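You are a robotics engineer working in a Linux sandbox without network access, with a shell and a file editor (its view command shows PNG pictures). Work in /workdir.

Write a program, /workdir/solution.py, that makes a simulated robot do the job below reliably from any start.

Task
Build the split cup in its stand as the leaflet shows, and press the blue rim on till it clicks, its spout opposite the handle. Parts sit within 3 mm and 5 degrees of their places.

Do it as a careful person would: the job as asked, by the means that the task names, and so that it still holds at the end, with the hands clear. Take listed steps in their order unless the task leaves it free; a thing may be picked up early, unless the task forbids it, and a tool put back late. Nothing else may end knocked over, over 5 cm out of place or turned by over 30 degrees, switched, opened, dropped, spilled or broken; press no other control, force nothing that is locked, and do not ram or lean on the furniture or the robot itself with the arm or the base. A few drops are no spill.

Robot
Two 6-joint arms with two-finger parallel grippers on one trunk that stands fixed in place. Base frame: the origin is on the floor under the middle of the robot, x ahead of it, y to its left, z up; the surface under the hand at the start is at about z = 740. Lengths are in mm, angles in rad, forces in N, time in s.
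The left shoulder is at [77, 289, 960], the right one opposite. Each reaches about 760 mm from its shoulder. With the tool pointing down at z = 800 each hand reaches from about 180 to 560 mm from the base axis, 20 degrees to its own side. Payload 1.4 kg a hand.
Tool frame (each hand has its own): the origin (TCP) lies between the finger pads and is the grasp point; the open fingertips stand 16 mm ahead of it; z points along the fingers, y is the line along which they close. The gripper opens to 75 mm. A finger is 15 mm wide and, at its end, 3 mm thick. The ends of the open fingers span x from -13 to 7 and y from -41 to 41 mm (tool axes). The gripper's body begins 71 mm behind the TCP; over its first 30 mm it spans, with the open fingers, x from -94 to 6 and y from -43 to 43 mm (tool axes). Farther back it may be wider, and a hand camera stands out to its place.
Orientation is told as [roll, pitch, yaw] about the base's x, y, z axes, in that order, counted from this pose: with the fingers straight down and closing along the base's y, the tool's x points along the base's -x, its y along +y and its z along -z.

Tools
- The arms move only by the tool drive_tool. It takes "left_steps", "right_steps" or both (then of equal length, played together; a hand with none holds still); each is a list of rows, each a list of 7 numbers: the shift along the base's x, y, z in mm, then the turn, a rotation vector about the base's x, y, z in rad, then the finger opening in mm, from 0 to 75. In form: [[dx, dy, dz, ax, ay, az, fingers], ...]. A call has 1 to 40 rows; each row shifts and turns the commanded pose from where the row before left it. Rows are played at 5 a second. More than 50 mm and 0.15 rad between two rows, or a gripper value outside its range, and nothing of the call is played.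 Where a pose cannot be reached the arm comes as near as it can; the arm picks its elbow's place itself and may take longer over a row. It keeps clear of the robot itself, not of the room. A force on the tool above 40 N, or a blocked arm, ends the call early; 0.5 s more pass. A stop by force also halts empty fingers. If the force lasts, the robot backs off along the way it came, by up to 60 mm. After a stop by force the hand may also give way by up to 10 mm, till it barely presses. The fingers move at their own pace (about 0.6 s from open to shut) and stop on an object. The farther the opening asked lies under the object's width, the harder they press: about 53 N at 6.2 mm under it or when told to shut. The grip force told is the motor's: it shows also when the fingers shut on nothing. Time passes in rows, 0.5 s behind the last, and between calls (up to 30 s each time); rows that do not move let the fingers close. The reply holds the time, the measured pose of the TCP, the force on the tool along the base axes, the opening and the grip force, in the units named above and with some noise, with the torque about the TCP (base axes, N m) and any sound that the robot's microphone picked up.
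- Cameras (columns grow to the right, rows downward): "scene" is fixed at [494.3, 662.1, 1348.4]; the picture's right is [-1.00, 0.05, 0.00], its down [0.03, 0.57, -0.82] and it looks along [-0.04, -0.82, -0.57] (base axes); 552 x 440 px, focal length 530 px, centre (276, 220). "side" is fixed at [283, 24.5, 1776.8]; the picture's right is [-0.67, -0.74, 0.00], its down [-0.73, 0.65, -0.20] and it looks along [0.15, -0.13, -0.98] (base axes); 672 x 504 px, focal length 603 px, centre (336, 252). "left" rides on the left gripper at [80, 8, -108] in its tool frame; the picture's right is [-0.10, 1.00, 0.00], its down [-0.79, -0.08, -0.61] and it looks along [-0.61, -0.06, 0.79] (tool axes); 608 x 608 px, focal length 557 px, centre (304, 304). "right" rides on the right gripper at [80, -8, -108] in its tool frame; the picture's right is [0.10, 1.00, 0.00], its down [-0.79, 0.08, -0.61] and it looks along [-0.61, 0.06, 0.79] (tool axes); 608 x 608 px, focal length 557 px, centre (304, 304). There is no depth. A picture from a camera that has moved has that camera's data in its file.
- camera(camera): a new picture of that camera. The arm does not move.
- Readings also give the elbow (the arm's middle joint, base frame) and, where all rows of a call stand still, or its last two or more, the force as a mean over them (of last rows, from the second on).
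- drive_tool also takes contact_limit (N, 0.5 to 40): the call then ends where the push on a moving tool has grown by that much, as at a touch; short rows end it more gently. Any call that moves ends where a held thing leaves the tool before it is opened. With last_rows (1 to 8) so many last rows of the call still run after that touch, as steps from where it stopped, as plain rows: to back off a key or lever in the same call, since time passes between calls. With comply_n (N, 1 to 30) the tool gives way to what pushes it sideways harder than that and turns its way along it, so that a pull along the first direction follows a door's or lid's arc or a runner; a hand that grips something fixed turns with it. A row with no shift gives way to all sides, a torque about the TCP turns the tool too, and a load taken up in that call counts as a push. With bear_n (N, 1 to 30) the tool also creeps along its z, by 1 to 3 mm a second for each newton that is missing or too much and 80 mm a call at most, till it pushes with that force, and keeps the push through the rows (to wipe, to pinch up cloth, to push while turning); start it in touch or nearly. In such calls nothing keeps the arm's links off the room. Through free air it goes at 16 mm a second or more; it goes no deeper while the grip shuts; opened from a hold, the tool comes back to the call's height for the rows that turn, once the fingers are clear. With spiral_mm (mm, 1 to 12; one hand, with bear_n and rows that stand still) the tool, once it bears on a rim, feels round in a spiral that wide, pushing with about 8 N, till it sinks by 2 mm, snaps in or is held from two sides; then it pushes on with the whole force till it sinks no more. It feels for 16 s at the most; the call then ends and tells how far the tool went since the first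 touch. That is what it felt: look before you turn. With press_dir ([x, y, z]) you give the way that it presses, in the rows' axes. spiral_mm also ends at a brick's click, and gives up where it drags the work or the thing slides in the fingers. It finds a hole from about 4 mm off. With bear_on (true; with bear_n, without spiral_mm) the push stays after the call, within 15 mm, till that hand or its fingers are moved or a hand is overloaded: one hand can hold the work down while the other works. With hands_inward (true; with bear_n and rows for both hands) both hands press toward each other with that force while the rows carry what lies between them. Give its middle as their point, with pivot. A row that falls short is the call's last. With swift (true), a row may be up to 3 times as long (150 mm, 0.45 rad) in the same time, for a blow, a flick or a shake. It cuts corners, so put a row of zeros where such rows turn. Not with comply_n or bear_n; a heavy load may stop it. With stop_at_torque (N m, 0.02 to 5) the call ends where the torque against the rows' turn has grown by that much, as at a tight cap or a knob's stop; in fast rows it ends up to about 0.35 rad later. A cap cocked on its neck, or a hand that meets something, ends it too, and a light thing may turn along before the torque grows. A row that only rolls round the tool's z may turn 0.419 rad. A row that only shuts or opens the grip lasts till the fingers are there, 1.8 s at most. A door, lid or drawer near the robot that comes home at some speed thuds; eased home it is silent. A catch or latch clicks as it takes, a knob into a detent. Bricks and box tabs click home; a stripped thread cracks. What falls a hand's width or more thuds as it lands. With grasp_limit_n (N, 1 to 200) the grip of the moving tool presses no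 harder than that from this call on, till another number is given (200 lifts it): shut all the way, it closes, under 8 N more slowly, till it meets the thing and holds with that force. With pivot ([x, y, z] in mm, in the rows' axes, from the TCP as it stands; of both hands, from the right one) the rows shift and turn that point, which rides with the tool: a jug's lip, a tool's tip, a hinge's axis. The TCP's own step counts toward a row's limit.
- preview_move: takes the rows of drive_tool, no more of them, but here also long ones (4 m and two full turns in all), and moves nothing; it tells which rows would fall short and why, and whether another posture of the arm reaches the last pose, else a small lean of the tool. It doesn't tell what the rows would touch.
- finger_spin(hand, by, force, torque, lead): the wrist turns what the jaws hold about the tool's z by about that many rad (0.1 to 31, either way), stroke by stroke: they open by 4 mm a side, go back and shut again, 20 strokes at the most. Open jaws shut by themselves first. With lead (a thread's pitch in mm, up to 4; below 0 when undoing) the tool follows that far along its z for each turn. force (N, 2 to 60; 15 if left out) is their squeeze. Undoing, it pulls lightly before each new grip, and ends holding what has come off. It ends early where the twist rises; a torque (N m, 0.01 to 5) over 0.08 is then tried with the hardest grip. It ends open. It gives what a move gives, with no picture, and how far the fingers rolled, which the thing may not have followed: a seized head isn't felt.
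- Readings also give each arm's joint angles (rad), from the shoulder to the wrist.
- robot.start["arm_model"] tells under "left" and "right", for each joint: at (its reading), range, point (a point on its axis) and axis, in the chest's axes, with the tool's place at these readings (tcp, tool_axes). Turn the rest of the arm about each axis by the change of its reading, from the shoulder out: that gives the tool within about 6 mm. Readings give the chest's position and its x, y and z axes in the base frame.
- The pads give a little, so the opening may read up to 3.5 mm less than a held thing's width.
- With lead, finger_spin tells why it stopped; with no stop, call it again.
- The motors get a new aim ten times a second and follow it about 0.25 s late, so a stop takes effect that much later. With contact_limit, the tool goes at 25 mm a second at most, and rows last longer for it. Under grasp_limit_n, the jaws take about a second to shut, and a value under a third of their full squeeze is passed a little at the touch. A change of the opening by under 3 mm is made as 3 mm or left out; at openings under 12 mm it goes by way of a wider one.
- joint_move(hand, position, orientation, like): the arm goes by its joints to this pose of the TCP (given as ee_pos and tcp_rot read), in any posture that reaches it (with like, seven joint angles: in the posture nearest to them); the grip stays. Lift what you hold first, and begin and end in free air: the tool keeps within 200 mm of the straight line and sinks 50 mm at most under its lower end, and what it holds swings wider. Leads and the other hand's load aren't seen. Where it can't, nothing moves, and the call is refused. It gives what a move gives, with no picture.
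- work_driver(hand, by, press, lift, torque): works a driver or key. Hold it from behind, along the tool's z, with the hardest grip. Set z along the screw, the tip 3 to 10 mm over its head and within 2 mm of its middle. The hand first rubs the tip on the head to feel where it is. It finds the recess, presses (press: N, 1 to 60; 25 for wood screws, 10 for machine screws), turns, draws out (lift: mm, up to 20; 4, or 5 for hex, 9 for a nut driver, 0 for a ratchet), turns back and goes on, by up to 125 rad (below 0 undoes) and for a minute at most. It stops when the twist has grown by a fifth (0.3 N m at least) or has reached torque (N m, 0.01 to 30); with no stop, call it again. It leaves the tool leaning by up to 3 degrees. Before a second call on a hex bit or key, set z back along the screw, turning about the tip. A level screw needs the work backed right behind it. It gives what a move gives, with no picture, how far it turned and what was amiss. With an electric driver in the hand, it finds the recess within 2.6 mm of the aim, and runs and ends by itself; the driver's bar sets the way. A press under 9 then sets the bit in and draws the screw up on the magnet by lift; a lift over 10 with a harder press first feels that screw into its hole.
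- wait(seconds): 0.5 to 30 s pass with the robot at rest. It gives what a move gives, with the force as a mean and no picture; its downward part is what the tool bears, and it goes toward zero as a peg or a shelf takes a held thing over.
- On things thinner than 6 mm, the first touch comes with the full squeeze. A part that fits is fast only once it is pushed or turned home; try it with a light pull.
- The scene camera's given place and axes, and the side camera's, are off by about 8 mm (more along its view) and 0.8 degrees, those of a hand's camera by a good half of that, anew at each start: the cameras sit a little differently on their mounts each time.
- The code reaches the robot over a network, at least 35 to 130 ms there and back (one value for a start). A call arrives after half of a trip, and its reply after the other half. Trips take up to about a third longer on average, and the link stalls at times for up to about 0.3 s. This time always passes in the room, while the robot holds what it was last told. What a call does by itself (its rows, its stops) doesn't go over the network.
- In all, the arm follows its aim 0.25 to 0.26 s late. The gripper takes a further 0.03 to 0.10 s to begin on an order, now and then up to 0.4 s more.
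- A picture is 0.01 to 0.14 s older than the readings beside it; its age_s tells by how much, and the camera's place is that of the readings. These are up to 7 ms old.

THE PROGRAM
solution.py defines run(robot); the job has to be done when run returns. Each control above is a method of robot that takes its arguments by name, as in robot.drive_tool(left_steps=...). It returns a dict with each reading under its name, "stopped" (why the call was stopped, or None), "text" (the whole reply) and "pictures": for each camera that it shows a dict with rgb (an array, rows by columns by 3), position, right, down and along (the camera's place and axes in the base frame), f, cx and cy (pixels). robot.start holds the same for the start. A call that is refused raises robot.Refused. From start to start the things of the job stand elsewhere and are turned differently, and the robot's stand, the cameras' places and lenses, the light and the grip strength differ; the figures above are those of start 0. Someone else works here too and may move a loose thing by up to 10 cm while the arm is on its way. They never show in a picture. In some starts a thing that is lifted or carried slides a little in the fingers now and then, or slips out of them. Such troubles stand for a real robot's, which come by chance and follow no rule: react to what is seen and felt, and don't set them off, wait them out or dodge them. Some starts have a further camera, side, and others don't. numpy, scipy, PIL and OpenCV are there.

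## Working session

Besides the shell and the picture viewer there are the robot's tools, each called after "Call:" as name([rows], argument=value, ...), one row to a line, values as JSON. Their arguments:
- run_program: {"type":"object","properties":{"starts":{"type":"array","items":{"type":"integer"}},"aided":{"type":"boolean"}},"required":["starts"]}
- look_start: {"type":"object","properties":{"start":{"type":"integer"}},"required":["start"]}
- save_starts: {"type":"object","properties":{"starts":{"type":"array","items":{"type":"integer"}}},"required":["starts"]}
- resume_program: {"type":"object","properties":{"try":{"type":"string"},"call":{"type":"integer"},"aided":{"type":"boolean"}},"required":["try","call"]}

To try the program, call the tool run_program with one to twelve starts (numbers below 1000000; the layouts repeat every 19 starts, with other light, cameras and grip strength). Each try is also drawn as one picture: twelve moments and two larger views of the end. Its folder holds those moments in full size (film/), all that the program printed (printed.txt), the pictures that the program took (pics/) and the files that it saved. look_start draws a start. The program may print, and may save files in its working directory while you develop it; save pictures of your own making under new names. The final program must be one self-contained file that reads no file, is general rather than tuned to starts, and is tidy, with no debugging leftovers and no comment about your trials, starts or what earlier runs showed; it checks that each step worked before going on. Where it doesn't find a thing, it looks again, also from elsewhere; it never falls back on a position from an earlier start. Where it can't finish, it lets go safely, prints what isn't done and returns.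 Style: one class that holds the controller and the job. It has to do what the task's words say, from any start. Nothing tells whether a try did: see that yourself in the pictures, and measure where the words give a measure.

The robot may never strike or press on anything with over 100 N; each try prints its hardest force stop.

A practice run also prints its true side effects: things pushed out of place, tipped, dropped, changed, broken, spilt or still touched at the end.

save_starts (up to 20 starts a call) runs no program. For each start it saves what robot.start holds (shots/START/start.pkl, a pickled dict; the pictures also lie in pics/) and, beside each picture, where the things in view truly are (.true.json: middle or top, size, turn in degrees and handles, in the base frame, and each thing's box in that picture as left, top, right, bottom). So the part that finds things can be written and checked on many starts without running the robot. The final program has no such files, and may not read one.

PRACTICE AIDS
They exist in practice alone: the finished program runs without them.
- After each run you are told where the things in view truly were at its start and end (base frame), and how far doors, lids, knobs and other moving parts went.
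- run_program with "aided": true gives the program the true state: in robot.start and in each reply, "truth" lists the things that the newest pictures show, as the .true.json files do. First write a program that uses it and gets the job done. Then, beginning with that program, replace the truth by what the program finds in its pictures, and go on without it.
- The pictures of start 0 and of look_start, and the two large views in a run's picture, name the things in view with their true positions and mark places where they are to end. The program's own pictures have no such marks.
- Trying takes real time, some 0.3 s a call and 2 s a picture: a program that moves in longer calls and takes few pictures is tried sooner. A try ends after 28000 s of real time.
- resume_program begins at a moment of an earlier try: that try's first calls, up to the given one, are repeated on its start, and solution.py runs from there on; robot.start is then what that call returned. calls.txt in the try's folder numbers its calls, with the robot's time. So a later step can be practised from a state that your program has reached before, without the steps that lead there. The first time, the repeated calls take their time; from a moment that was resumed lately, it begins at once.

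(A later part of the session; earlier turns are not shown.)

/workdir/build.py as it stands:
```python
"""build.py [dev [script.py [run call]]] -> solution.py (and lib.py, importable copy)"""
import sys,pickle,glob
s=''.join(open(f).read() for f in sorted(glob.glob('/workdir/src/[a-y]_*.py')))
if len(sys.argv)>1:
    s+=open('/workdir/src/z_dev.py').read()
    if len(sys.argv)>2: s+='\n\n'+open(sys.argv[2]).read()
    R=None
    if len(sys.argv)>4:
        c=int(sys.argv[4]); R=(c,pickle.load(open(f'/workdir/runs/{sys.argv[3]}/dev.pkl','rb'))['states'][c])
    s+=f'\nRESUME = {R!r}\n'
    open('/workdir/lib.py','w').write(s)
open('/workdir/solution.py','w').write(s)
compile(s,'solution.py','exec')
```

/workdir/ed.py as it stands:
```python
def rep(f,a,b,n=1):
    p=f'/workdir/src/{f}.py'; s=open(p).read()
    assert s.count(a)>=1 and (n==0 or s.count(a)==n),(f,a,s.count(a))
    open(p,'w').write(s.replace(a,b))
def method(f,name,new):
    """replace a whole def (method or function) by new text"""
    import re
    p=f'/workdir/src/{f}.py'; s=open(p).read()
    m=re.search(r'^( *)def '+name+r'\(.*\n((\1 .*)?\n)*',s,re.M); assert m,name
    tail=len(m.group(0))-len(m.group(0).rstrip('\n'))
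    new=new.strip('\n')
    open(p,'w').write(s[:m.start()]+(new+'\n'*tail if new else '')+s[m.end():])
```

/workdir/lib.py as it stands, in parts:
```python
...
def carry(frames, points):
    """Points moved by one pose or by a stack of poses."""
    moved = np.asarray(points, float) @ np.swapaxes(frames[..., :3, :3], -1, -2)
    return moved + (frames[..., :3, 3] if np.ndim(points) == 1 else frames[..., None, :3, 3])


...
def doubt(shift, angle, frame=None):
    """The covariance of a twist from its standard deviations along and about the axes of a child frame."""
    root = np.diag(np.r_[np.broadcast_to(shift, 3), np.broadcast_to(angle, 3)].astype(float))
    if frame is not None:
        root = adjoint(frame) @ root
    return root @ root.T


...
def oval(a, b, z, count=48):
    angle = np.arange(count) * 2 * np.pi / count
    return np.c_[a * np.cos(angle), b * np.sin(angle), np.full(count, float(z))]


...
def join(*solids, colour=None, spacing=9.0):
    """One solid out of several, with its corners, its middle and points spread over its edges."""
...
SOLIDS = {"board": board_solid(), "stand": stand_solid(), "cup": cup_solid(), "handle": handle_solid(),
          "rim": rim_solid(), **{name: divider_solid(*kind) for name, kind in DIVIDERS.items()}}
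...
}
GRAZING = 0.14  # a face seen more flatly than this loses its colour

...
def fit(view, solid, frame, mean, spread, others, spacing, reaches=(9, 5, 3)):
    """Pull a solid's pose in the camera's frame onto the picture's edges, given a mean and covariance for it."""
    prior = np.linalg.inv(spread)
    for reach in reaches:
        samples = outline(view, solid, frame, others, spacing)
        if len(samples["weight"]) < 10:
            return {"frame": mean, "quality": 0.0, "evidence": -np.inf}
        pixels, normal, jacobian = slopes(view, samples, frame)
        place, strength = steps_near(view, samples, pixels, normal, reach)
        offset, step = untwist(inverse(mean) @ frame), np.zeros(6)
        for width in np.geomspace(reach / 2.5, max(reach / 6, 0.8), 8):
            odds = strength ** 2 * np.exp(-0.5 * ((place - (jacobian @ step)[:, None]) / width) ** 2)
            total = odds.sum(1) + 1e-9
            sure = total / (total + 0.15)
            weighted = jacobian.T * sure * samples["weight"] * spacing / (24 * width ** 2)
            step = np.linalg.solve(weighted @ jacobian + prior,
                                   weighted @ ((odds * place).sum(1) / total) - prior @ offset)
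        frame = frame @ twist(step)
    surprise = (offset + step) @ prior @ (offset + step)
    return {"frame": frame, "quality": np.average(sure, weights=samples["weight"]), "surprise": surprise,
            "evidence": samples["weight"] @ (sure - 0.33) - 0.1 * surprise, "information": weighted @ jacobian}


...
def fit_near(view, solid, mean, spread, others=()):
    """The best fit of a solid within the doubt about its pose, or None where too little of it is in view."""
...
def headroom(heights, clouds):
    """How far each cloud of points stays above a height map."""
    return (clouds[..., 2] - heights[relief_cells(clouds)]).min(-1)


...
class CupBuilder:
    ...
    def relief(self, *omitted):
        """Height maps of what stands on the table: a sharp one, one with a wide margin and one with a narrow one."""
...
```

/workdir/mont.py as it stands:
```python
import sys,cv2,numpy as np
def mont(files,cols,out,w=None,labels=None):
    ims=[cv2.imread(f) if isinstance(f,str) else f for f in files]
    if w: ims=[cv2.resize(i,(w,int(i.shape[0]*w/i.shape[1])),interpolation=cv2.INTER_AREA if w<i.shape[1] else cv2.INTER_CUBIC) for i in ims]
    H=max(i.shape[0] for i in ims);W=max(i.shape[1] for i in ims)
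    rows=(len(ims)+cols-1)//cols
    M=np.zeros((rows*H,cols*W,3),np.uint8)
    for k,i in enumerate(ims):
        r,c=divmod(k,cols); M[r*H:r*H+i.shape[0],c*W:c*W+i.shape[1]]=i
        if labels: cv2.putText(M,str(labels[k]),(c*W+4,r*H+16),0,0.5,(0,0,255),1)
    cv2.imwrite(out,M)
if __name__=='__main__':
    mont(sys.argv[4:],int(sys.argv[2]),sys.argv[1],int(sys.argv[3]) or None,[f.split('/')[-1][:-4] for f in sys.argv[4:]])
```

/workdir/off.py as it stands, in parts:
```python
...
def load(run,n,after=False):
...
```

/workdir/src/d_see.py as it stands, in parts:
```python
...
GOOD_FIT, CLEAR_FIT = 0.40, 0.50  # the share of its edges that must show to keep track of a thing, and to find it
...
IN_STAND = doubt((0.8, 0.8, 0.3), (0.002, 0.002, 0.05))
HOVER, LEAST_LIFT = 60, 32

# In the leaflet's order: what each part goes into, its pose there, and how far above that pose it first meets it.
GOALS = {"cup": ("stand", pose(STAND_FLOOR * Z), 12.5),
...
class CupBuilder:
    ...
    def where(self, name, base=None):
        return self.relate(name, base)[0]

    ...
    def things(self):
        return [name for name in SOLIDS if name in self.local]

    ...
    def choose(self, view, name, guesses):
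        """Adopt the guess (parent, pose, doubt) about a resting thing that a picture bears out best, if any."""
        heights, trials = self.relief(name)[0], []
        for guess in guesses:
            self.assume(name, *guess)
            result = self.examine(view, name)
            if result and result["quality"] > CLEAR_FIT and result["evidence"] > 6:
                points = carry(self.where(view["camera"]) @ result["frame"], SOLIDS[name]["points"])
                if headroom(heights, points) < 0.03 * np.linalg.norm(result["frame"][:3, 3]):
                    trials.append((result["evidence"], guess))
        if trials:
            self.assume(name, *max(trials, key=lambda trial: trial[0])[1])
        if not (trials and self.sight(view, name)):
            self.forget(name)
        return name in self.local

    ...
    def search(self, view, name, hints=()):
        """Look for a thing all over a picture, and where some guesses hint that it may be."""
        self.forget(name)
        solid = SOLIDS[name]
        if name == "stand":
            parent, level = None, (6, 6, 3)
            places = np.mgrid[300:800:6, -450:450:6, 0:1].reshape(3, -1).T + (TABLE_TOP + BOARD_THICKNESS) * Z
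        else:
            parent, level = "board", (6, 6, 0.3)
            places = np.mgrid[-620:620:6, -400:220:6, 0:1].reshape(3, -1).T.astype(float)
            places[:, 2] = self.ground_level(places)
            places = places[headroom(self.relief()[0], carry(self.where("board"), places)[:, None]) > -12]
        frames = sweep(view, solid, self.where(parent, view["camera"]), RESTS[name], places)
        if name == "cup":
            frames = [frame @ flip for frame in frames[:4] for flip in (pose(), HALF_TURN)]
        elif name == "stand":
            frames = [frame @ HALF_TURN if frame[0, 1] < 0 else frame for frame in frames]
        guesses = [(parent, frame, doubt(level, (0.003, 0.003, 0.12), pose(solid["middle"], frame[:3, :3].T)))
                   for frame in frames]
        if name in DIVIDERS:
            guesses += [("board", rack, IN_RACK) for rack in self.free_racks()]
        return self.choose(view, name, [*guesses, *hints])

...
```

View /workdir/v/m.jpg

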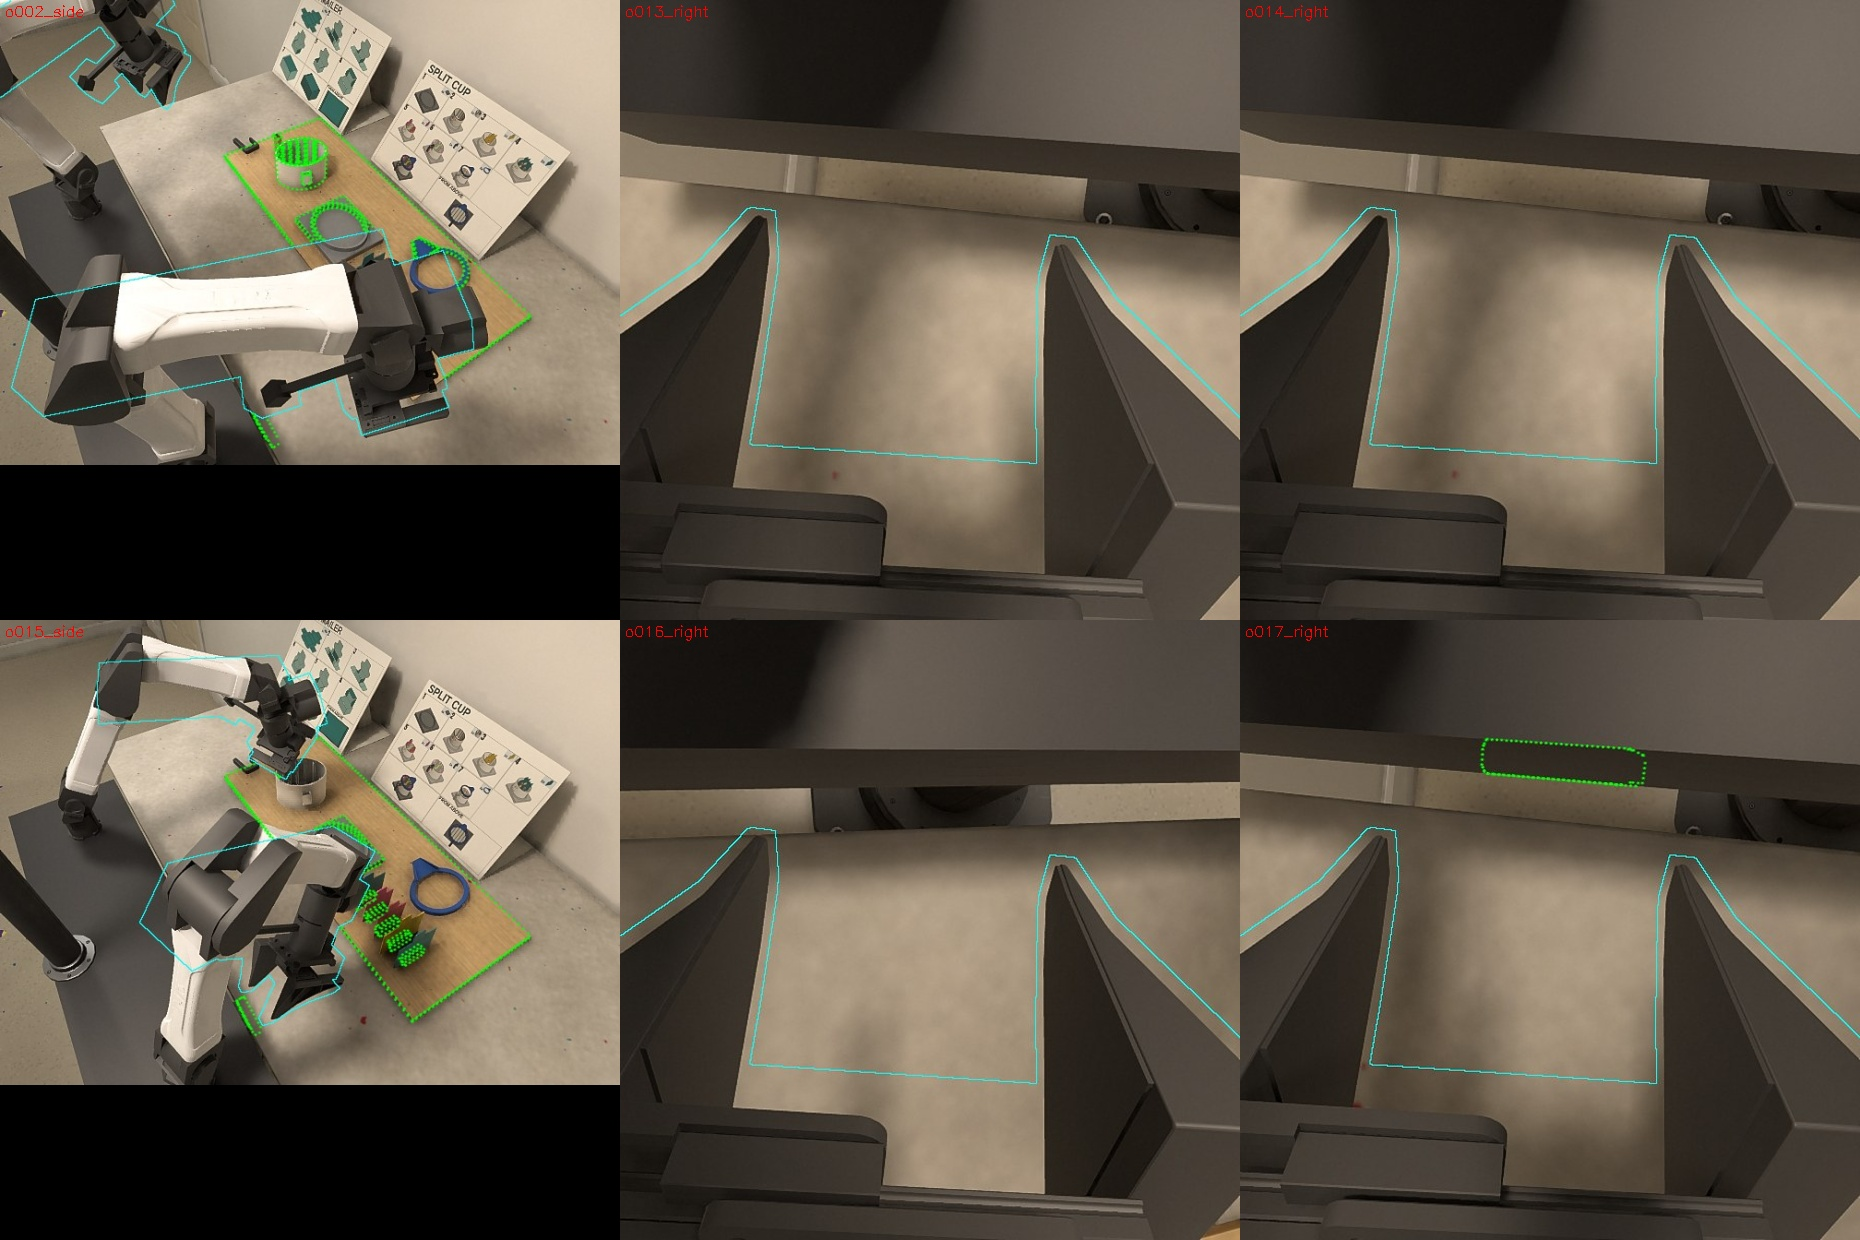

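```bash
cd /workdir && grep handle runs/026_start125/log.txt | cut -c1-150; grep -A3 "confirm.*handle" runs/026_start125/log.txt | tail -2 | cut -c1-150; cat t_lib.py t_find.py off.py; ls shots; ls runs/027_start125/pics | head -8
```

```text
  o2 side handle ok q0.65 e22 s0 [  1.9   0.2  -1.1   0.1 -23.7  -3.8]
  > confirm c21 t60 handle
  > find c27 t76 handle
   o15 side handle ok q0.54 e16 s0 [ 1.8 -0.9  0.7  0.1  7.6  0.4]
   > confirm c28 t76 handle
   o19 scene handle ok q0.77 e36 s0 [-0.7 -3.6  0.4 32.8  0.2  0.5]
   > confirm c35 t98 handle
    o20 left handle ok q0.76 e46 s4 [-35.8   2.8  -4.9  10.6  14.1 -14.1]
    o20 left board ok q0.69 e35 s1 [-2.3  0.7  1.  -2.7  2.1 -0.4]
    o20 left handle ok q0.76 e46 s4 [-35.8   2.8  -4.9  10.6  14.1 -14.1]
import sys,os,pickle,json,glob,time
exec(''.join(open(f'/workdir/src/{f}.py').read() for f in('a_geometry','b_vision','c_arm','d_see','e_move','f_job','g_do')))
from mont import mont
np.set_printoptions(precision=1,suppress=True,linewidth=200)
def overlay(b,view,rgb,scale=1):
    im=rgb[...,::-1].copy(); im[view['free']==0]//=2
    im=cv2.resize(im,None,fx=scale,fy=scale,interpolation=cv2.INTER_CUBIC)
    items=[(SOLIDS[n],b.where(n,view['camera'])) for n in b.things()]
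    for k,(s,T) in enumerate(items):
        o=outline(view,s,T,[x for j,x in enumerate(items) if j!=k],spacing=4/scale)
        for p in (project(view,carry(T,o['points']))+.5)*scale-.5:
            cv2.circle(im,(int(p[0]*16),int(p[1]*16)),10,[(0,0,255),(0,255,0),(255,0,255)][k%3],-1,cv2.LINE_AA,4)
    return im
class R: pass
old=CupBuilder.accept
Q={}
def acc(s,r):
    if r: Q[r['name']]=(round(float(r['quality']),2),round(float(r['evidence'])),round(r.get('surprise',0)))
    return old(s,r)
CupBuilder.accept=acc
import sys,os,pickle,json,glob,time
exec(''.join(open(f'/workdir/src/{f}.py').read() for f in('a_geometry','b_vision','c_arm','d_see','e_move','f_job','g_do')))
from mont import mont
np.set_printoptions(precision=1,suppress=True,linewidth=200)
def overlay(b,view,rgb,scale=1):
    im=rgb[...,::-1].copy(); im[view['free']==0]//=2
    im=cv2.resize(im,None,fx=scale,fy=scale,interpolation=cv2.INTER_CUBIC)
    items=[(SOLIDS[n],b.where(n,view['camera'])) for n in b.things()]
    for k,(s,T) in enumerate(items):
        o=outline(view,s,T,[x for j,x in enumerate(items) if j!=k],spacing=4/scale)
        for p in (project(view,carry(T,o['points']))+.5)*scale-.5:
            cv2.circle(im,(int(p[0]*16),int(p[1]*16)),10,[(0,0,255),(0,255,0),(255,0,255)][k%3],-1,cv2.LINE_AA,4)
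    return im
class R: pass
old=CupBuilder.accept
Q={}
def acc(s,r):
    if r: Q[r['name']]=(round(float(r['quality']),2),round(float(r['evidence'])),round(r.get('surprise',0)))
    return old(s,r)
CupBuilder.accept=acc
ims=[]
cam=sys.argv[1]
for n in map(int,sys.argv[2:]):
    r=R(); r.start=pickle.load(open(f'shots/{n}/start.pkl','rb'))
    truth=[t for f in glob.glob(f'shots/{n}/pics/*.true.json') for t in json.load(open(f))['things']]
    t0=time.time(); Q.clear()
    b=CupBuilder(r)
    for h in SIDES: b.calibrate(h)
    v=b.view(cam,r.start['pictures'][cam])
    if b.search_board(v):
        for k in('cup','rim','handle'): b.search(v,k)
        b.search_racks(v)
    out=[]
    for k,tn in(('stand','cup stand'),('cup','split cup'),('rim','spout rim'),('handle','cup handle')):
        if k in b.local:
            t=[t for t in truth if t['name']==tn][0]; F=b.where(k)
            dy=(np.degrees(np.arctan2(F[1,0],F[0,0]))-t['yaw']+180)%360-180
            out.append(f"{k} {np.round(carry(F,SOLIDS[k]['middle'])-t['centre']).astype(int)} {dy if k!='handle' else F[2,0]:.0f} {Q[k][:2]}")
        else: out.append(k+' NONE')
    print(n,f'{time.time()-t0:.0f}s',Q['left tool'],Q['right tool'],Q.get('board'),*out,sum(k in b.local for k in DIVIDERS))
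    ims.append(overlay(b,v,r.start['pictures'][cam]['rgb'],1.5))
mont(ims[:4],2,'v/a.png')
"""offline access to a dev run's pictures and states"""
import glob,os,json
from lib import *
from mont import mont
class _R: Refused=Exception
_C={}
def records(run):
    if run not in _C: _C.clear(); _C[run]={r['n']:r for r in pickle.load(open(f'/workdir/runs/{run}/dev.pkl','rb'))['fits']}
    return _C[run]
def load(run,n,after=False):
    R=records(run); r=R[n]; s=R.get(n+1,r) if after else r
    b=CupBuilder.__new__(CupBuilder)
    b.parent,b.local,b.offsets,b.joints,b.reply=dict(s['parent']),dict(s['local']),dict(s['offsets']),dict(r['joints']),r['reply']
    b.covariance=s['cov'].astype(float); b.white={r['camera']:r['white']}; b.opening={h:b.width(h) for h in SIDES}
    b.__dict__.update(r.get('more',{}))
    f=sorted(x for x in glob.glob(f'/workdir/runs/{run}/pics/*.png') if not os.path.basename(x).startswith('000')); f=sorted(f,key=lambda x:int(os.path.basename(x).split('_')[0]))[n-1]
    assert r['camera'] in f,f
    rgb=cv2.imread(f)[...,::-1]; v=b.view(r['camera'],{**r['picture'],'rgb':rgb}); v.update(rgb=rgb,fits=r['fits'])
    return b,v
def draw(view,items,scale=1,crop=True,others=()):
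    im=cv2.resize(view['rgb'][...,::-1].copy(),None,fx=scale,fy=scale,interpolation=cv2.INTER_CUBIC); allp=[]
    for k,(s,T) in enumerate(items):
        o=outline(view,s,T,[x for j,x in enumerate(items) if j!=k]+list(others),spacing=7/scale)
        for p in (project(view,carry(T,o['points']))+.5)*scale-.5:
            allp.append(p); cv2.circle(im,(int(p[0]*16),int(p[1]*16)),12,[(0,0,255),(0,255,0),(255,0,255)][k%3],-1,cv2.LINE_AA,4)
    if crop and allp:
        a=np.array(allp); lo=np.maximum(a.min(0)-20,0).astype(int); hi=(a.max(0)+20).astype(int); im=im[lo[1]:hi[1],lo[0]:hi[0]]
    return im
import inspect
exec(inspect.getsource(outline).replace('def outline','def outline2').replace('return {','return {"index":index,"share":share[keep],'))
def gather(runs,match,minev=60,step=1):
    out=[]
    for run in runs:
        last={}
        for n,r in records(run).items():
            for name,f in r['fits'].items():
                if match in name and f['good'] and r['camera'] in SIDES:
                    if any(np.abs(untwist(inverse(x)@f['frame'])*np.repeat((1,150),3)).max()<15 for x in last.get(name,[])): continue
                    b,v=load(run,n,True); oth=[(SOLIDS[o],b.where(o,r['camera'])) for o in b.things() if o!=name]
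                    if len(outline(v,SOLIDS[name],f['frame'],oth)['weight'])>minev:
                        colour_map(v,SOLIDS[name]['colour']); del v['hsv']
                        last.setdefault(name,[]).append(f['frame']); v.update(T=f['frame'],oth=oth,name=name,id=(run,n)); out.append(v)
    return out[::step]
def shapefit(build,P,free,views,its=7,reach=5):
    for it in range(its):
        S=build(P); D=[build({**P,k:P[k]+.01})['edges'][:,:2]-S['edges'][:,:2] for k in free]
        n=len(free)+6*len(views); Js=[];pl=[];st=[];W=[]
        for i,v in enumerate(views):
            o=outline2(v,S,v['T'],v['oth'],spacing=5); px,nm,J=slopes(v,o,v['T']); a,b=steps_near(v,o,px,nm,reach)
            JJ=np.zeros((len(J),n)); JJ[:,len(free)+6*i:len(free)+6*i+6]=J
            for k,d in enumerate(D): JJ[:,k]=((d[o['index'],0]*o['share']+d[o['index'],1]*(1-o['share']))*J[:,:3]).sum(1)*100
            Js.append(JJ);pl.append(a);st.append(b);W.append(o['weight'])
        J=np.concatenate(Js);pl=np.concatenate(pl);st=np.concatenate(st);W=np.concatenate(W); x=np.zeros(n)
        w=max(0.8,reach/2.5*0.75**it)
        for _ in range(6):
            odds=st**2*np.exp(-.5*((pl-(J@x)[:,None])/w)**2); tot=odds.sum(1)+1e-9; s=tot/(tot+.15)
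            A=J.T*s*W; x=np.linalg.solve(A@J+np.eye(n)*1.0,A@((odds*pl).sum(1)/tot))
        for k,key in enumerate(free): P[key]+=x[k]
        for i,v in enumerate(views): v['T']=v['T']@twist(x[len(free)+6*i:len(free)+6*i+6])
    print(len(views),'views, sure',np.average(s,weights=W).round(3),{k:round(float(v),2) for k,v in P.items()})
    return P
0
1
10
11
12
13
14
15
16
17
18
19
2
3
4
5
6
7
8
9
000_left.json
000_left.png
000_right.json
000_right.png
000_scene.json
000_scene.png
000_side.json
000_side.png
```

```bash
cd /workdir && python - <<'EOF'
from ed import *
rep('b_vision','''    return {"frame": frame, "quality": np.average(sure, weights=samples["weight"]), "surprise": surprise,
''','''    facing = samples["weight"] * (COMPASS @ normal.T) ** 4
    return {"frame": frame, "quality": np.average(sure, weights=samples["weight"]), "surprise": surprise,
            "weakest": (facing @ sure / (facing.sum(1) + 1e-9)).min(),
''')
rep('b_vision','''GRAZING = 0.14''','''COMPASS = oval(1, 1, 0, 24)[:12, :2]  # directions in a picture
GRAZING = 0.14''')
EOF
python build.py dev; cat > t14.py <<'EOF'
from off import *
import sys,re,collections
res=collections.defaultdict(list)
for run in sorted(sum((glob.glob(f'runs/{a}*') for a in sys.argv[1:]),[])):
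    run=run[5:]; log=open(f'runs/{run}/log.txt').read()
    items=[(int(n),name,'close') for n,name in re.findall(r'o(\d+) \w+ ([\w ]+) ok .*\n +< confirm True',log)]
    items+=[(int(n),name,'far') for n,name in re.findall(r'o([123]|1[0-9]) (?:side|scene) (cup|rim|handle) ok',log)]+[(1,'stand','far')]
    for n,name,kind in items:
        b,v=load(run,n,True)
        if name not in v['fits']: continue
        T=v['fits'][name]['frame']; S=SOLIDS[name]
        r=fit_near(v,S,T,doubt(0.5,0.003),[(SOLIDS[o],b.where(o,v['camera'])) for o in b.things() if o!=name])
        if r and 'weakest' in r: res[name.split()[-1],kind].append((round(r['weakest'],2),round(r['quality'],2),run[:3]+'_'+run[9:],n))
for k,v in res.items(): print(k,len(v),'median',np.median([x[0] for x in v]),' '.join(f'{a}/{b}:{c}:{d}' for a,b,c,d in sorted(v)[:8]))
EOF
timeout 570 python t14.py 023 025 026_start125 027
```

```text
('cup', 'close') 38 median 0.72 0.69/0.74:025_120:10 0.7/0.72:025_117:18 0.7/0.73:023_101:10 0.7/0.73:026_125:37 0.7/0.74:025_119:10 0.7/0.74:027_125:10 0.71/0.72:023_103:10 0.71/0.72:023_32:18
('rim', 'close') 29 median 0.7 0.64/0.7:023_32:124 0.65/0.71:023_32:128 0.66/0.72:025_120:119 0.66/0.73:025_119:11 0.68/0.71:023_32:11 0.68/0.71:025_117:11 0.68/0.74:026_125:11 0.69/0.72:023_107:120
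('handle', 'close') 39 median 0.67 0.03/0.7:027_125:17 0.52/0.63:023_106:110 0.55/0.64:023_106:116 0.57/0.65:025_119:99 0.58/0.65:023_107:98 0.59/0.66:023_103:12 0.59/0.7:027_124:107 0.6/0.67:023_102:100
('cup', 'far') 22 median 0.7 0.62/0.69:023_103:2 0.63/0.7:025_122:3 0.67/0.72:025_120:2 0.68/0.72:023_32:2 0.68/0.73:025_119:2 0.69/0.72:027_125:2 0.69/0.73:023_105:2 0.69/0.73:023_107:2
('rim', 'far') 19 median 0.72 0.65/0.72:025_119:2 0.7/0.75:025_122:3 0.7/0.76:023_103:2 0.71/0.75:026_125:2 0.71/0.77:023_104:2 0.72/0.75:027_125:2 0.72/0.76:023_102:2 0.72/0.77:023_107:2
('handle', 'far') 22 median 0.715 0.09/0.54:026_125:15 0.09/0.55:027_125:15 0.1/0.64:027_125:2 0.11/0.63:026_125:2 0.63/0.66:025_116:2 0.64/0.68:025_117:2 0.66/0.67:023_103:2 0.66/0.69:025_122:3
('stand', 'far') 18 median 0.74 0.57/0.67:025_119:1 0.67/0.7:026_125:1 0.67/0.7:027_125:1 0.72/0.74:023_104:1 0.72/0.74:023_107:1 0.73/0.75:025_123:1 0.74/0.76:023_103:1 0.74/0.76:023_32:1
('divider', 'close') 2 median 0.7150000000000001 0.68/0.76:025_120:55 0.75/0.79:023_105:65
('stand', 'close') 2 median 0.715 0.7/0.73:027_125:25 0.73/0.75:027_124:20
```

```bash
cd /workdir && python - <<'EOF'
from ed import *
rep('d_see','''            if result and result["quality"] > CLEAR_FIT and result["evidence"] > 6:''',
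'''            if result and result["quality"] > CLEAR_FIT and result["weakest"] > GOOD_FIT and result["evidence"] > 6:''')
rep('d_see','''            places = places[headroom(self.relief()[0], carry(self.where("board"), places)[:, None]) > -12]''',
'''            points = carry(self.where("board"), places)
            places = places[(headroom(self.relief()[0], points[:, None]) > -12) & (points[:, 0] > NEAREST_PART)]''')
rep('d_see','''HOVER, LEAST_LIFT = 60, 32
''','''HOVER, LEAST_LIFT = 60, 32
NEAREST_PART = 190  # no hand can take a part that lies nearer to the trunk
''')
EOF
python - <<'EOF'
import re,glob
for run in sorted(glob.glob('/workdir/runs/02[1-7]*')):
    log=open(run+'/log.txt').read()
    i=log.rfind('> insert'); part=log[i:]
    if 'rim' not in part[:40]: continue
    f=lambda m: (round(float(m[0].split()[-1])*0.0573,1),float(m[1]))
    h=[f(m) for m in re.findall(r'holds \w+ w[\d.]+ off \[(.*?)\] true \[.*?\] ([-\d.]+)',part)]
    ins=[f(m) for m in re.findall(r'inspect \w+ off \[(.*?)\] true \[.*?\] ([-\d.]+)',part)]
    cup=re.findall(r'place None.*? true \[.*?\] ([-\d.]+)',log)
    print(run[14:],re.findall(r'plan (\w+ grip\d+)',log)[-1],'held',h[-2:],'inspect',ins,'cup',cup[-2])
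EOF
```

```text
Traceback (most recent call last):
  File "<stdin>", line 3, in <module>
FileNotFoundError: [Errno 2] No such file or directory: '/workdir/runs/021_start11/log.txt'
```

```bash
cd /workdir && grep -n "NEAREST_PART\|weakest" src/*.py; cat > t15.py <<'EOF'
import re,glob,sys,os
for run in sorted(sum((glob.glob(f'/workdir/runs/{a}*') for a in sys.argv[1:]),[])):
    if not os.path.exists(run+'/log.txt'): continue
    log=open(run+'/log.txt').read()
    i=log.rfind('> insert'); part=log[i:]
    if 'rim' not in part[:40]: continue
    f=lambda m: (round(float(m[0].split()[-1])*0.0573,1),int(float(m[1]))+90)
    h=[f(m) for m in re.findall(r'holds \w+ w[\d.]+ off \[(.*?)\] true \[.*?\] ([-\d.]+)',part)]
    ins=[f(m) for m in re.findall(r'inspect \w+ off \[(.*?)\] true \[.*?\] ([-\d.]+)',part)]
    cup=re.findall(r'place None.*? true \[.*?\] ([-\d.]+)',log)
    print(run[14:],re.findall(r'plan (\w+ grip\d+)',log)[-1],'held',h[-2:],'inspect',ins,'cup',float(cup[-2])+90)
EOF
python t15.py 022 023 024 025 027
```

```text
src/b_vision.py:162:            "weakest": (facing @ sure / (facing.sum(1) + 1e-9)).min(),
src/d_see.py:26:NEAREST_PART = 190  # no hand can take a part that lies nearer to the trunk
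src/d_see.py:233:            if result and result["quality"] > CLEAR_FIT and result["weakest"] > GOOD_FIT and result["evidence"] > 6:
src/d_see.py:260:            places = places[(headroom(self.relief()[0], points[:, None]) > -12) & (points[:, 0] > NEAREST_PART)]
022_start11 left grip74 held [(-0.2, 0), (-0.1, 0)] inspect [(-0.1, 0), (2.8, 3)] cup 0.0
022_start18 right grip75 held [(0.3, 3), (-0.1, 2)] inspect [(0.7, 2), (1.3, 2)] cup 1.0
022_start21 right grip101 held [(0.5, 3), (0.2, 3)] inspect [(0.6, 3), (1.9, 3)] cup 1.0
022_start25 left grip452 held [(-0.9, -1), (0.1, 0)] inspect [(-0.9, -1), (1.2, 1)] cup 1.0
022_start27 left grip97 held [(-0.2, -1), (-0.1, -1)] inspect [(-0.1, -1), (-0.7, -1)] cup 0.0
022_start31 right grip352 held [(-0.3, 1), (0.2, 1)] inspect [(0.5, 1), (1.5, 2)] cup 1.0
022_start32 right grip306 held [(0.0, 0), (-0.2, 0)] inspect [(-0.7, 0), (2.1, 3), (1.9, 4)] cup 1.0
022_start36 right grip206 held [(0.1, 0), (0.0, 0)] inspect [(1.1, 2), (2.9, 3), (2.8, 3)] cup 0.0
023_start101 left grip99 held [(0.1, 0), (0.3, 0)] inspect [(0.9, 0), (0.9, 1)] cup 0.0
023_start102 right grip501 held [(-0.2, 1), (-0.2, 1)] inspect [(0.5, 1), (1.7, 2)] cup 0.0
023_start103 left grip98 held [(-0.2, 0), (0.3, 0)] inspect [(-0.8, 0), (0.9, 1)] cup 0.0
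023_start104 right grip76 held [(-0.0, 1), (0.2, 1)] inspect [(-0.2, 1), (1.2, 2)] cup 0.0
023_start105 right grip102 held [(0.2, 1), (-1.3, 1)] inspect [(-1.1, 1), (0.8, 2)] cup 1.0
023_start106 left grip74 held [(-0.1, 0), (0.2, 0)] inspect [(-2.3, -2), (0.7, 1)] cup 0.0
023_start107 right grip232 held [(0.1, 2), (-0.2, 2)] inspect [(0.5, 2), (-0.7, 2)] cup 0.0
023_start32 right grip306 held [(-0.0, 1), (0.5, 1)] inspect [(-0.3, 0), (-0.4, 0)] cup 0.0
024_start108 right grip305 held [(0.3, 1), (0.1, 0)] inspect [(-0.7, -1), (0.1, 0)] cup 0.0
024_start109 right grip124 held [(0.1, 1), (-0.3, 1)] inspect [(0.1, 1), (0.8, 1)] cup 1.0
024_start112 right grip451 held [(-0.6, 0), (0.2, 1)] inspect [(0.8, 2), (2.2, 4)] cup 1.0
024_start114 right grip76 held [(-0.4, 1), (0.1, 2)] inspect [(1.4, 2), (1.6, 2)] cup 0.0
024_start115 right grip74 held [(-0.2, 1), (-0.3, 1)] inspect [(-0.5, 0), (1.4, 2)] cup 0.0
025_start116 right grip102 held [(0.0, 1), (0.5, 2)] inspect [(0.9, 2), (1.6, 2)] cup 0.0
025_start117 right grip73 held [(0.3, 1), (-0.2, 0)] inspect [(-1.0, 0), (-0.6, 0)] cup 0.0
025_start118 right grip449 held [(-0.3, 0), (-0.1, 0)] inspect [(0.3, 1), (0.4, 1)] cup 1.0
025_start119 right grip76 held [(0.5, 1), (0.3, 1)] inspect [(2.2, 1), (0.4, 1), (0.7, 1)] cup 1.0
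025_start120 left grip452 held [(-0.5, 0), (0.3, 0)] inspect [(-0.8, 0), (-1.0, 0)] cup 0.0
025_start121 right grip502 held [(-0.3, 1), (-0.1, 1)] inspect [(0.4, 1), (1.2, 3)] cup 1.0
025_start122 left grip98 held [(-0.1, -1), (-0.8, -1)] inspect [(-1.3, -1), (0.7, 1)] cup 0.0
025_start123 right grip76 held [(0.1, 2), (-0.5, 1)] inspect [(0.2, 1), (2.6, 3)] cup 0.0
027_start124 right grip98 held [(0.2, 3), (0.2, 3)] inspect [(0.5, 3), (2.5, 4)] cup 1.0
```

```bash
cd /workdir && cp -r src bak/src028 && python build.py dev && echo built
```

```text
built
```

Call:
run_program(starts=[125,126,127,128,129,130,131,132], aided=true)

```text
start 125: the program ran to its end; ended at 571 s after 396 calls; force stops 0; side effects: none; picture: runs/028_start125/film.png
truly, at the start (base frame, mm): split cup middle [581.0, 228.0, 791.0], turned -19.0 degrees; wide divider middle [520.0, -255.0, 801.0], turned -90.0 degrees; medium divider middle [520.0, -135.0, 801.0], turned -90.0 degrees; medium divider middle [520.0, -295.0, 801.0], turned -90.0 degrees; narrow divider middle [520.0, -217.0, 801.0], turned -90.0 degrees; narrow divider middle [520.0, -177.0, 801.0], turned -90.0 degrees; cup handle middle [513.0, 427.0, 757.0], turned -57.0 degrees; spout rim middle [680.0, -191.0, 765.0], turned 0.0 degrees; cup stand middle [555.0, 15.0, 763.0], turned -90.0 degrees; split cup board middle [605.0, 15.0, 777.0], turned -90.0 degrees
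truly, at the end (base frame, mm): split cup middle [547.0, 14.0, 809.0], turned -90.0 degrees; wide divider middle [554.0, 14.0, 823.0], turned -90.0 degrees; medium divider middle [554.0, -8.0, 823.0], turned -90.0 degrees; medium divider middle [555.0, 36.0, 823.0], turned -90.0 degrees; narrow divider middle [556.0, -30.0, 823.0], turned -90.0 degrees; narrow divider middle [556.0, 58.0, 823.0], turned -90.0 degrees; cup handle middle [471.0, 14.0, 812.0], turned -90.0 degrees; spout rim middle [568.0, 14.0, 860.0], turned -91.0 degrees
done ['cup', 'wide divider', 'first medium divider', 'second medium divider', 'first narrow divider', 'second narrow divider', 'handle', 'rim'] calls 396 pics 146 cpu 82 t 571.0

start 126: the program ran to its end; ended at 614 s after 444 calls; force stops 0; side effects: none; picture: runs/028_start126/film.png
truly, at the start (base frame, mm): split cup middle [645.0, 121.0, 791.0], turned -1.0 degrees; wide divider middle [520.0, -355.0, 801.0], turned -90.0 degrees; medium divider middle [520.0, -235.0, 801.0], turned -90.0 degrees; medium divider middle [520.0, -395.0, 801.0], turned -90.0 degrees; narrow divider middle [520.0, -316.0, 801.0], turned -90.0 degrees; narrow divider middle [520.0, -276.0, 801.0], turned -90.0 degrees; cup handle middle [482.0, 212.0, 757.0], turned -76.0 degrees; spout rim middle [680.0, -291.0, 765.0], turned 0.0 degrees; cup stand middle [555.0, -85.0, 763.0], turned -90.0 degrees; split cup board middle [605.0, -85.0, 777.0], turned -90.0 degrees
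truly, at the end (base frame, mm): split cup middle [547.0, -86.0, 809.0], turned -90.0 degrees; wide divider middle [554.0, -86.0, 823.0], turned -90.0 degrees; medium divider middle [555.0, -64.0, 823.0], turned -90.0 degrees; medium divider middle [555.0, -108.0, 823.0], turned -90.0 degrees; narrow divider middle [556.0, -42.0, 823.0], turned -90.0 degrees; narrow divider middle [555.0, -130.0, 823.0], turned -90.0 degrees; cup handle middle [471.0, -86.0, 812.0], turned -90.0 degrees; spout rim middle [568.0, -85.0, 860.0], turned -88.0 degrees
done ['cup', 'wide divider', 'first medium divider', 'second medium divider', 'first narrow divider', 'second narrow divider', 'handle', 'rim'] calls 444 pics 158 cpu 91 t 614.4

start 127: the program ran to its end; ended at 670 s after 480 calls; force stops 0; side effects: none; picture: runs/028_start127/film.png
truly, at the start (base frame, mm): split cup middle [643.0, 100.0, 791.0], turned -11.0 degrees; wide divider middle [520.0, -355.0, 801.0], turned -90.0 degrees; medium divider middle [520.0, -235.0, 801.0], turned -90.0 degrees; medium divider middle [520.0, -395.0, 801.0], turned -90.0 degrees; narrow divider middle [520.0, -316.0, 801.0], turned -90.0 degrees; narrow divider middle [520.0, -276.0, 801.0], turned -90.0 degrees; cup handle middle [565.0, 318.0, 757.0], turned -79.0 degrees; spout rim middle [680.0, -291.0, 765.0], turned 0.0 degrees; cup stand middle [555.0, -85.0, 763.0], turned -90.0 degrees; split cup board middle [605.0, -85.0, 777.0], turned -90.0 degrees
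truly, at the end (base frame, mm): split cup middle [547.0, -84.0, 809.0], turned -90.0 degrees; wide divider middle [556.0, -84.0, 823.0], turned -90.0 degrees; medium divider middle [555.0, -106.0, 823.0], turned -90.0 degrees; medium divider middle [555.0, -62.0, 823.0], turned -90.0 degrees; narrow divider middle [556.0, -40.0, 823.0], turned -90.0 degrees; narrow divider middle [556.0, -128.0, 823.0], turned -90.0 degrees; cup handle middle [471.0, -85.0, 812.0], turned -90.0 degrees; spout rim middle [568.0, -84.0, 860.0], turned -88.0 degrees
done ['cup', 'wide divider', 'first medium divider', 'second medium divider', 'first narrow divider', 'second narrow divider', 'handle', 'rim'] calls 480 pics 148 cpu 91 t 669.9

start 128: the program ran to its end; ended at 537 s after 390 calls; force stops 0; side effects: none; picture: runs/028_start128/film.png
truly, at the start (base frame, mm): split cup middle [608.0, 111.0, 791.0], turned -176.0 degrees; wide divider middle [470.0, -355.0, 801.0], turned -90.0 degrees; medium divider middle [470.0, -235.0, 801.0], turned -90.0 degrees; medium divider middle [470.0, -395.0, 801.0], turned -90.0 degrees; narrow divider middle [470.0, -316.0, 801.0], turned -90.0 degrees; narrow divider middle [470.0, -276.0, 801.0], turned -90.0 degrees; cup handle middle [497.0, 297.0, 757.0], turned 104.0 degrees; spout rim middle [630.0, -291.0, 765.0], turned 0.0 degrees; cup stand middle [505.0, -85.0, 763.0], turned -90.0 degrees; split cup board middle [555.0, -85.0, 777.0], turned -90.0 degrees
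truly, at the end (base frame, mm): split cup middle [498.0, -86.0, 809.0], turned -89.0 degrees; wide divider middle [505.0, -85.0, 823.0], turned -89.0 degrees; medium divider middle [505.0, -108.0, 823.0], turned -89.0 degrees; medium divider middle [506.0, -63.0, 823.0], turned -89.0 degrees; narrow divider middle [505.0, -41.0, 823.0], turned -89.0 degrees; narrow divider middle [507.0, -129.0, 823.0], turned -89.0 degrees; cup handle middle [421.0, -87.0, 812.0], turned -89.0 degrees; spout rim middle [519.0, -85.0, 860.0], turned -89.0 degrees
done ['cup', 'wide divider', 'first medium divider', 'second medium divider', 'first narrow divider', 'second narrow divider', 'handle', 'rim'] calls 390 pics 141 cpu 83 t 536.8

start 129: the program ran to its end; ended at 503 s after 360 calls; force stops 0; side effects: none; picture: runs/028_start129/film.png
truly, at the start (base frame, mm): split cup middle [557.0, 129.0, 791.0], turned 10.0 degrees; wide divider middle [470.0, -355.0, 801.0], turned -90.0 degrees; medium divider middle [470.0, -235.0, 801.0], turned -90.0 degrees; medium divider middle [470.0, -395.0, 801.0], turned -90.0 degrees; narrow divider middle [470.0, -317.0, 801.0], turned -90.0 degrees; narrow divider middle [470.0, -277.0, 801.0], turned -90.0 degrees; cup handle middle [427.0, 219.0, 757.0], turned -126.0 degrees; spout rim middle [630.0, -291.0, 765.0], turned 0.0 degrees; cup stand middle [505.0, -85.0, 763.0], turned -90.0 degrees; split cup board middle [555.0, -85.0, 777.0], turned -90.0 degrees
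truly, at the end (base frame, mm): split cup middle [498.0, -85.0, 809.0], turned -90.0 degrees; wide divider middle [504.0, -86.0, 823.0], turned -90.0 degrees; medium divider middle [506.0, -63.0, 823.0], turned -90.0 degrees; medium divider middle [505.0, -107.0, 823.0], turned -90.0 degrees; narrow divider middle [506.0, -41.0, 823.0], turned -90.0 degrees; narrow divider middle [506.0, -129.0, 823.0], turned -90.0 degrees; cup handle middle [421.0, -86.0, 812.0], turned -90.0 degrees; spout rim middle [519.0, -85.0, 860.0], turned -89.0 degrees
done ['cup', 'wide divider', 'first medium divider', 'second medium divider', 'first narrow divider', 'second narrow divider', 'handle', 'rim'] calls 360 pics 133 cpu 73 t 502.8

start 130: the program ran to its end; ended at 559 s after 353 calls; force stops 0; side effects: none; picture: runs/028_start130/film.png
truly, at the start (base frame, mm): split cup middle [577.0, 96.0, 791.0], turned 97.0 degrees; wide divider middle [470.0, -355.0, 801.0], turned -90.0 degrees; medium divider middle [470.0, -235.0, 801.0], turned -90.0 degrees; medium divider middle [470.0, -395.0, 801.0], turned -90.0 degrees; narrow divider middle [470.0, -317.0, 801.0], turned -90.0 degrees; narrow divider middle [470.0, -277.0, 801.0], turned -90.0 degrees; cup handle middle [434.0, 180.0, 757.0], turned -51.0 degrees; spout rim middle [630.0, -291.0, 765.0], turned 0.0 degrees; cup stand middle [505.0, -85.0, 763.0], turned -90.0 degrees; split cup board middle [555.0, -85.0, 777.0], turned -90.0 degrees
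truly, at the end (base frame, mm): split cup middle [497.0, -86.0, 809.0], turned -90.0 degrees; wide divider middle [506.0, -86.0, 823.0], turned -90.0 degrees; medium divider middle [505.0, -108.0, 823.0], turned -90.0 degrees; medium divider middle [505.0, -63.0, 823.0], turned -90.0 degrees; narrow divider middle [505.0, -42.0, 823.0], turned -90.0 degrees; narrow divider middle [505.0, -130.0, 823.0], turned -90.0 degrees; cup handle middle [421.0, -85.0, 812.0], turned -90.0 degrees; spout rim middle [518.0, -86.0, 860.0], turned -93.0 degrees; cup stand middle [505.0, -85.0, 763.0], turned -90.0 degrees
done ['cup', 'wide divider', 'first medium divider', 'second medium divider', 'first narrow divider', 'second narrow divider', 'handle', 'rim'] calls 353 pics 130 cpu 78 t 559.1

start 131: the program ran to its end; ended at 573 s after 377 calls; force stops 0; side effects: none; picture: runs/028_start131/film.png
truly, at the start (base frame, mm): split cup middle [623.0, 134.0, 791.0], turned -170.0 degrees; wide divider middle [520.0, -355.0, 801.0], turned -90.0 degrees; medium divider middle [520.0, -235.0, 801.0], turned -90.0 degrees; medium divider middle [520.0, -395.0, 801.0], turned -90.0 degrees; narrow divider middle [520.0, -317.0, 801.0], turned -90.0 degrees; narrow divider middle [520.0, -277.0, 801.0], turned -90.0 degrees; cup handle middle [489.0, 255.0, 757.0], turned -62.0 degrees; spout rim middle [680.0, -271.0, 765.0], turned -100.0 degrees; cup stand middle [555.0, -85.0, 763.0], turned -90.0 degrees; split cup board middle [605.0, -85.0, 777.0], turned -90.0 degrees
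truly, at the end (base frame, mm): split cup middle [547.0, -85.0, 809.0], turned -89.0 degrees; wide divider middle [555.0, -85.0, 823.0], turned -89.0 degrees; medium divider middle [555.0, -107.0, 823.0], turned -89.0 degrees; medium divider middle [554.0, -63.0, 823.0], turned -89.0 degrees; narrow divider middle [555.0, -41.0, 823.0], turned -89.0 degrees; narrow divider middle [556.0, -130.0, 823.0], turned -89.0 degrees; cup handle middle [470.0, -87.0, 812.0], turned -89.0 degrees; spout rim middle [568.0, -85.0, 860.0], turned -86.0 degrees
done ['cup', 'wide divider', 'first medium divider', 'second medium divider', 'first narrow divider', 'second narrow divider', 'handle', 'rim'] calls 377 pics 132 cpu 79 t 572.9

start 132: the program ran to its end; ended at 530 s after 381 calls; force stops 0; side effects: none; picture: runs/028_start132/film.png
truly, at the start (base frame, mm): split cup middle [578.0, 154.0, 791.0], turned -100.0 degrees; wide divider middle [470.0, -305.0, 801.0], turned -90.0 degrees; medium divider middle [470.0, -185.0, 801.0], turned -90.0 degrees; medium divider middle [470.0, -345.0, 801.0], turned -90.0 degrees; narrow divider middle [470.0, -266.0, 801.0], turned -90.0 degrees; narrow divider middle [470.0, -226.0, 801.0], turned -90.0 degrees; cup handle middle [432.0, 271.0, 757.0], turned -53.0 degrees; spout rim middle [630.0, -241.0, 765.0], turned 0.0 degrees; cup stand middle [505.0, -35.0, 763.0], turned -90.0 degrees; split cup board middle [555.0, -35.0, 777.0], turned -90.0 degrees
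truly, at the end (base frame, mm): split cup middle [497.0, -36.0, 809.0], turned -89.0 degrees; wide divider middle [504.0, -35.0, 823.0], turned -89.0 degrees; medium divider middle [505.0, -14.0, 823.0], turned -89.0 degrees; medium divider middle [503.0, -57.0, 823.0], turned -89.0 degrees; narrow divider middle [505.0, 8.0, 823.0], turned -89.0 degrees; narrow divider middle [506.0, -79.0, 823.0], turned -89.0 degrees; cup handle middle [420.0, -37.0, 812.0], turned -89.0 degrees; spout rim middle [518.0, -35.0, 860.0], turned -87.0 degrees
done ['cup', 'wide divider', 'first medium divider', 'second medium divider', 'first narrow divider', 'second narrow divider', 'handle', 'rim'] calls 381 pics 153 cpu 85 t 529.8
```

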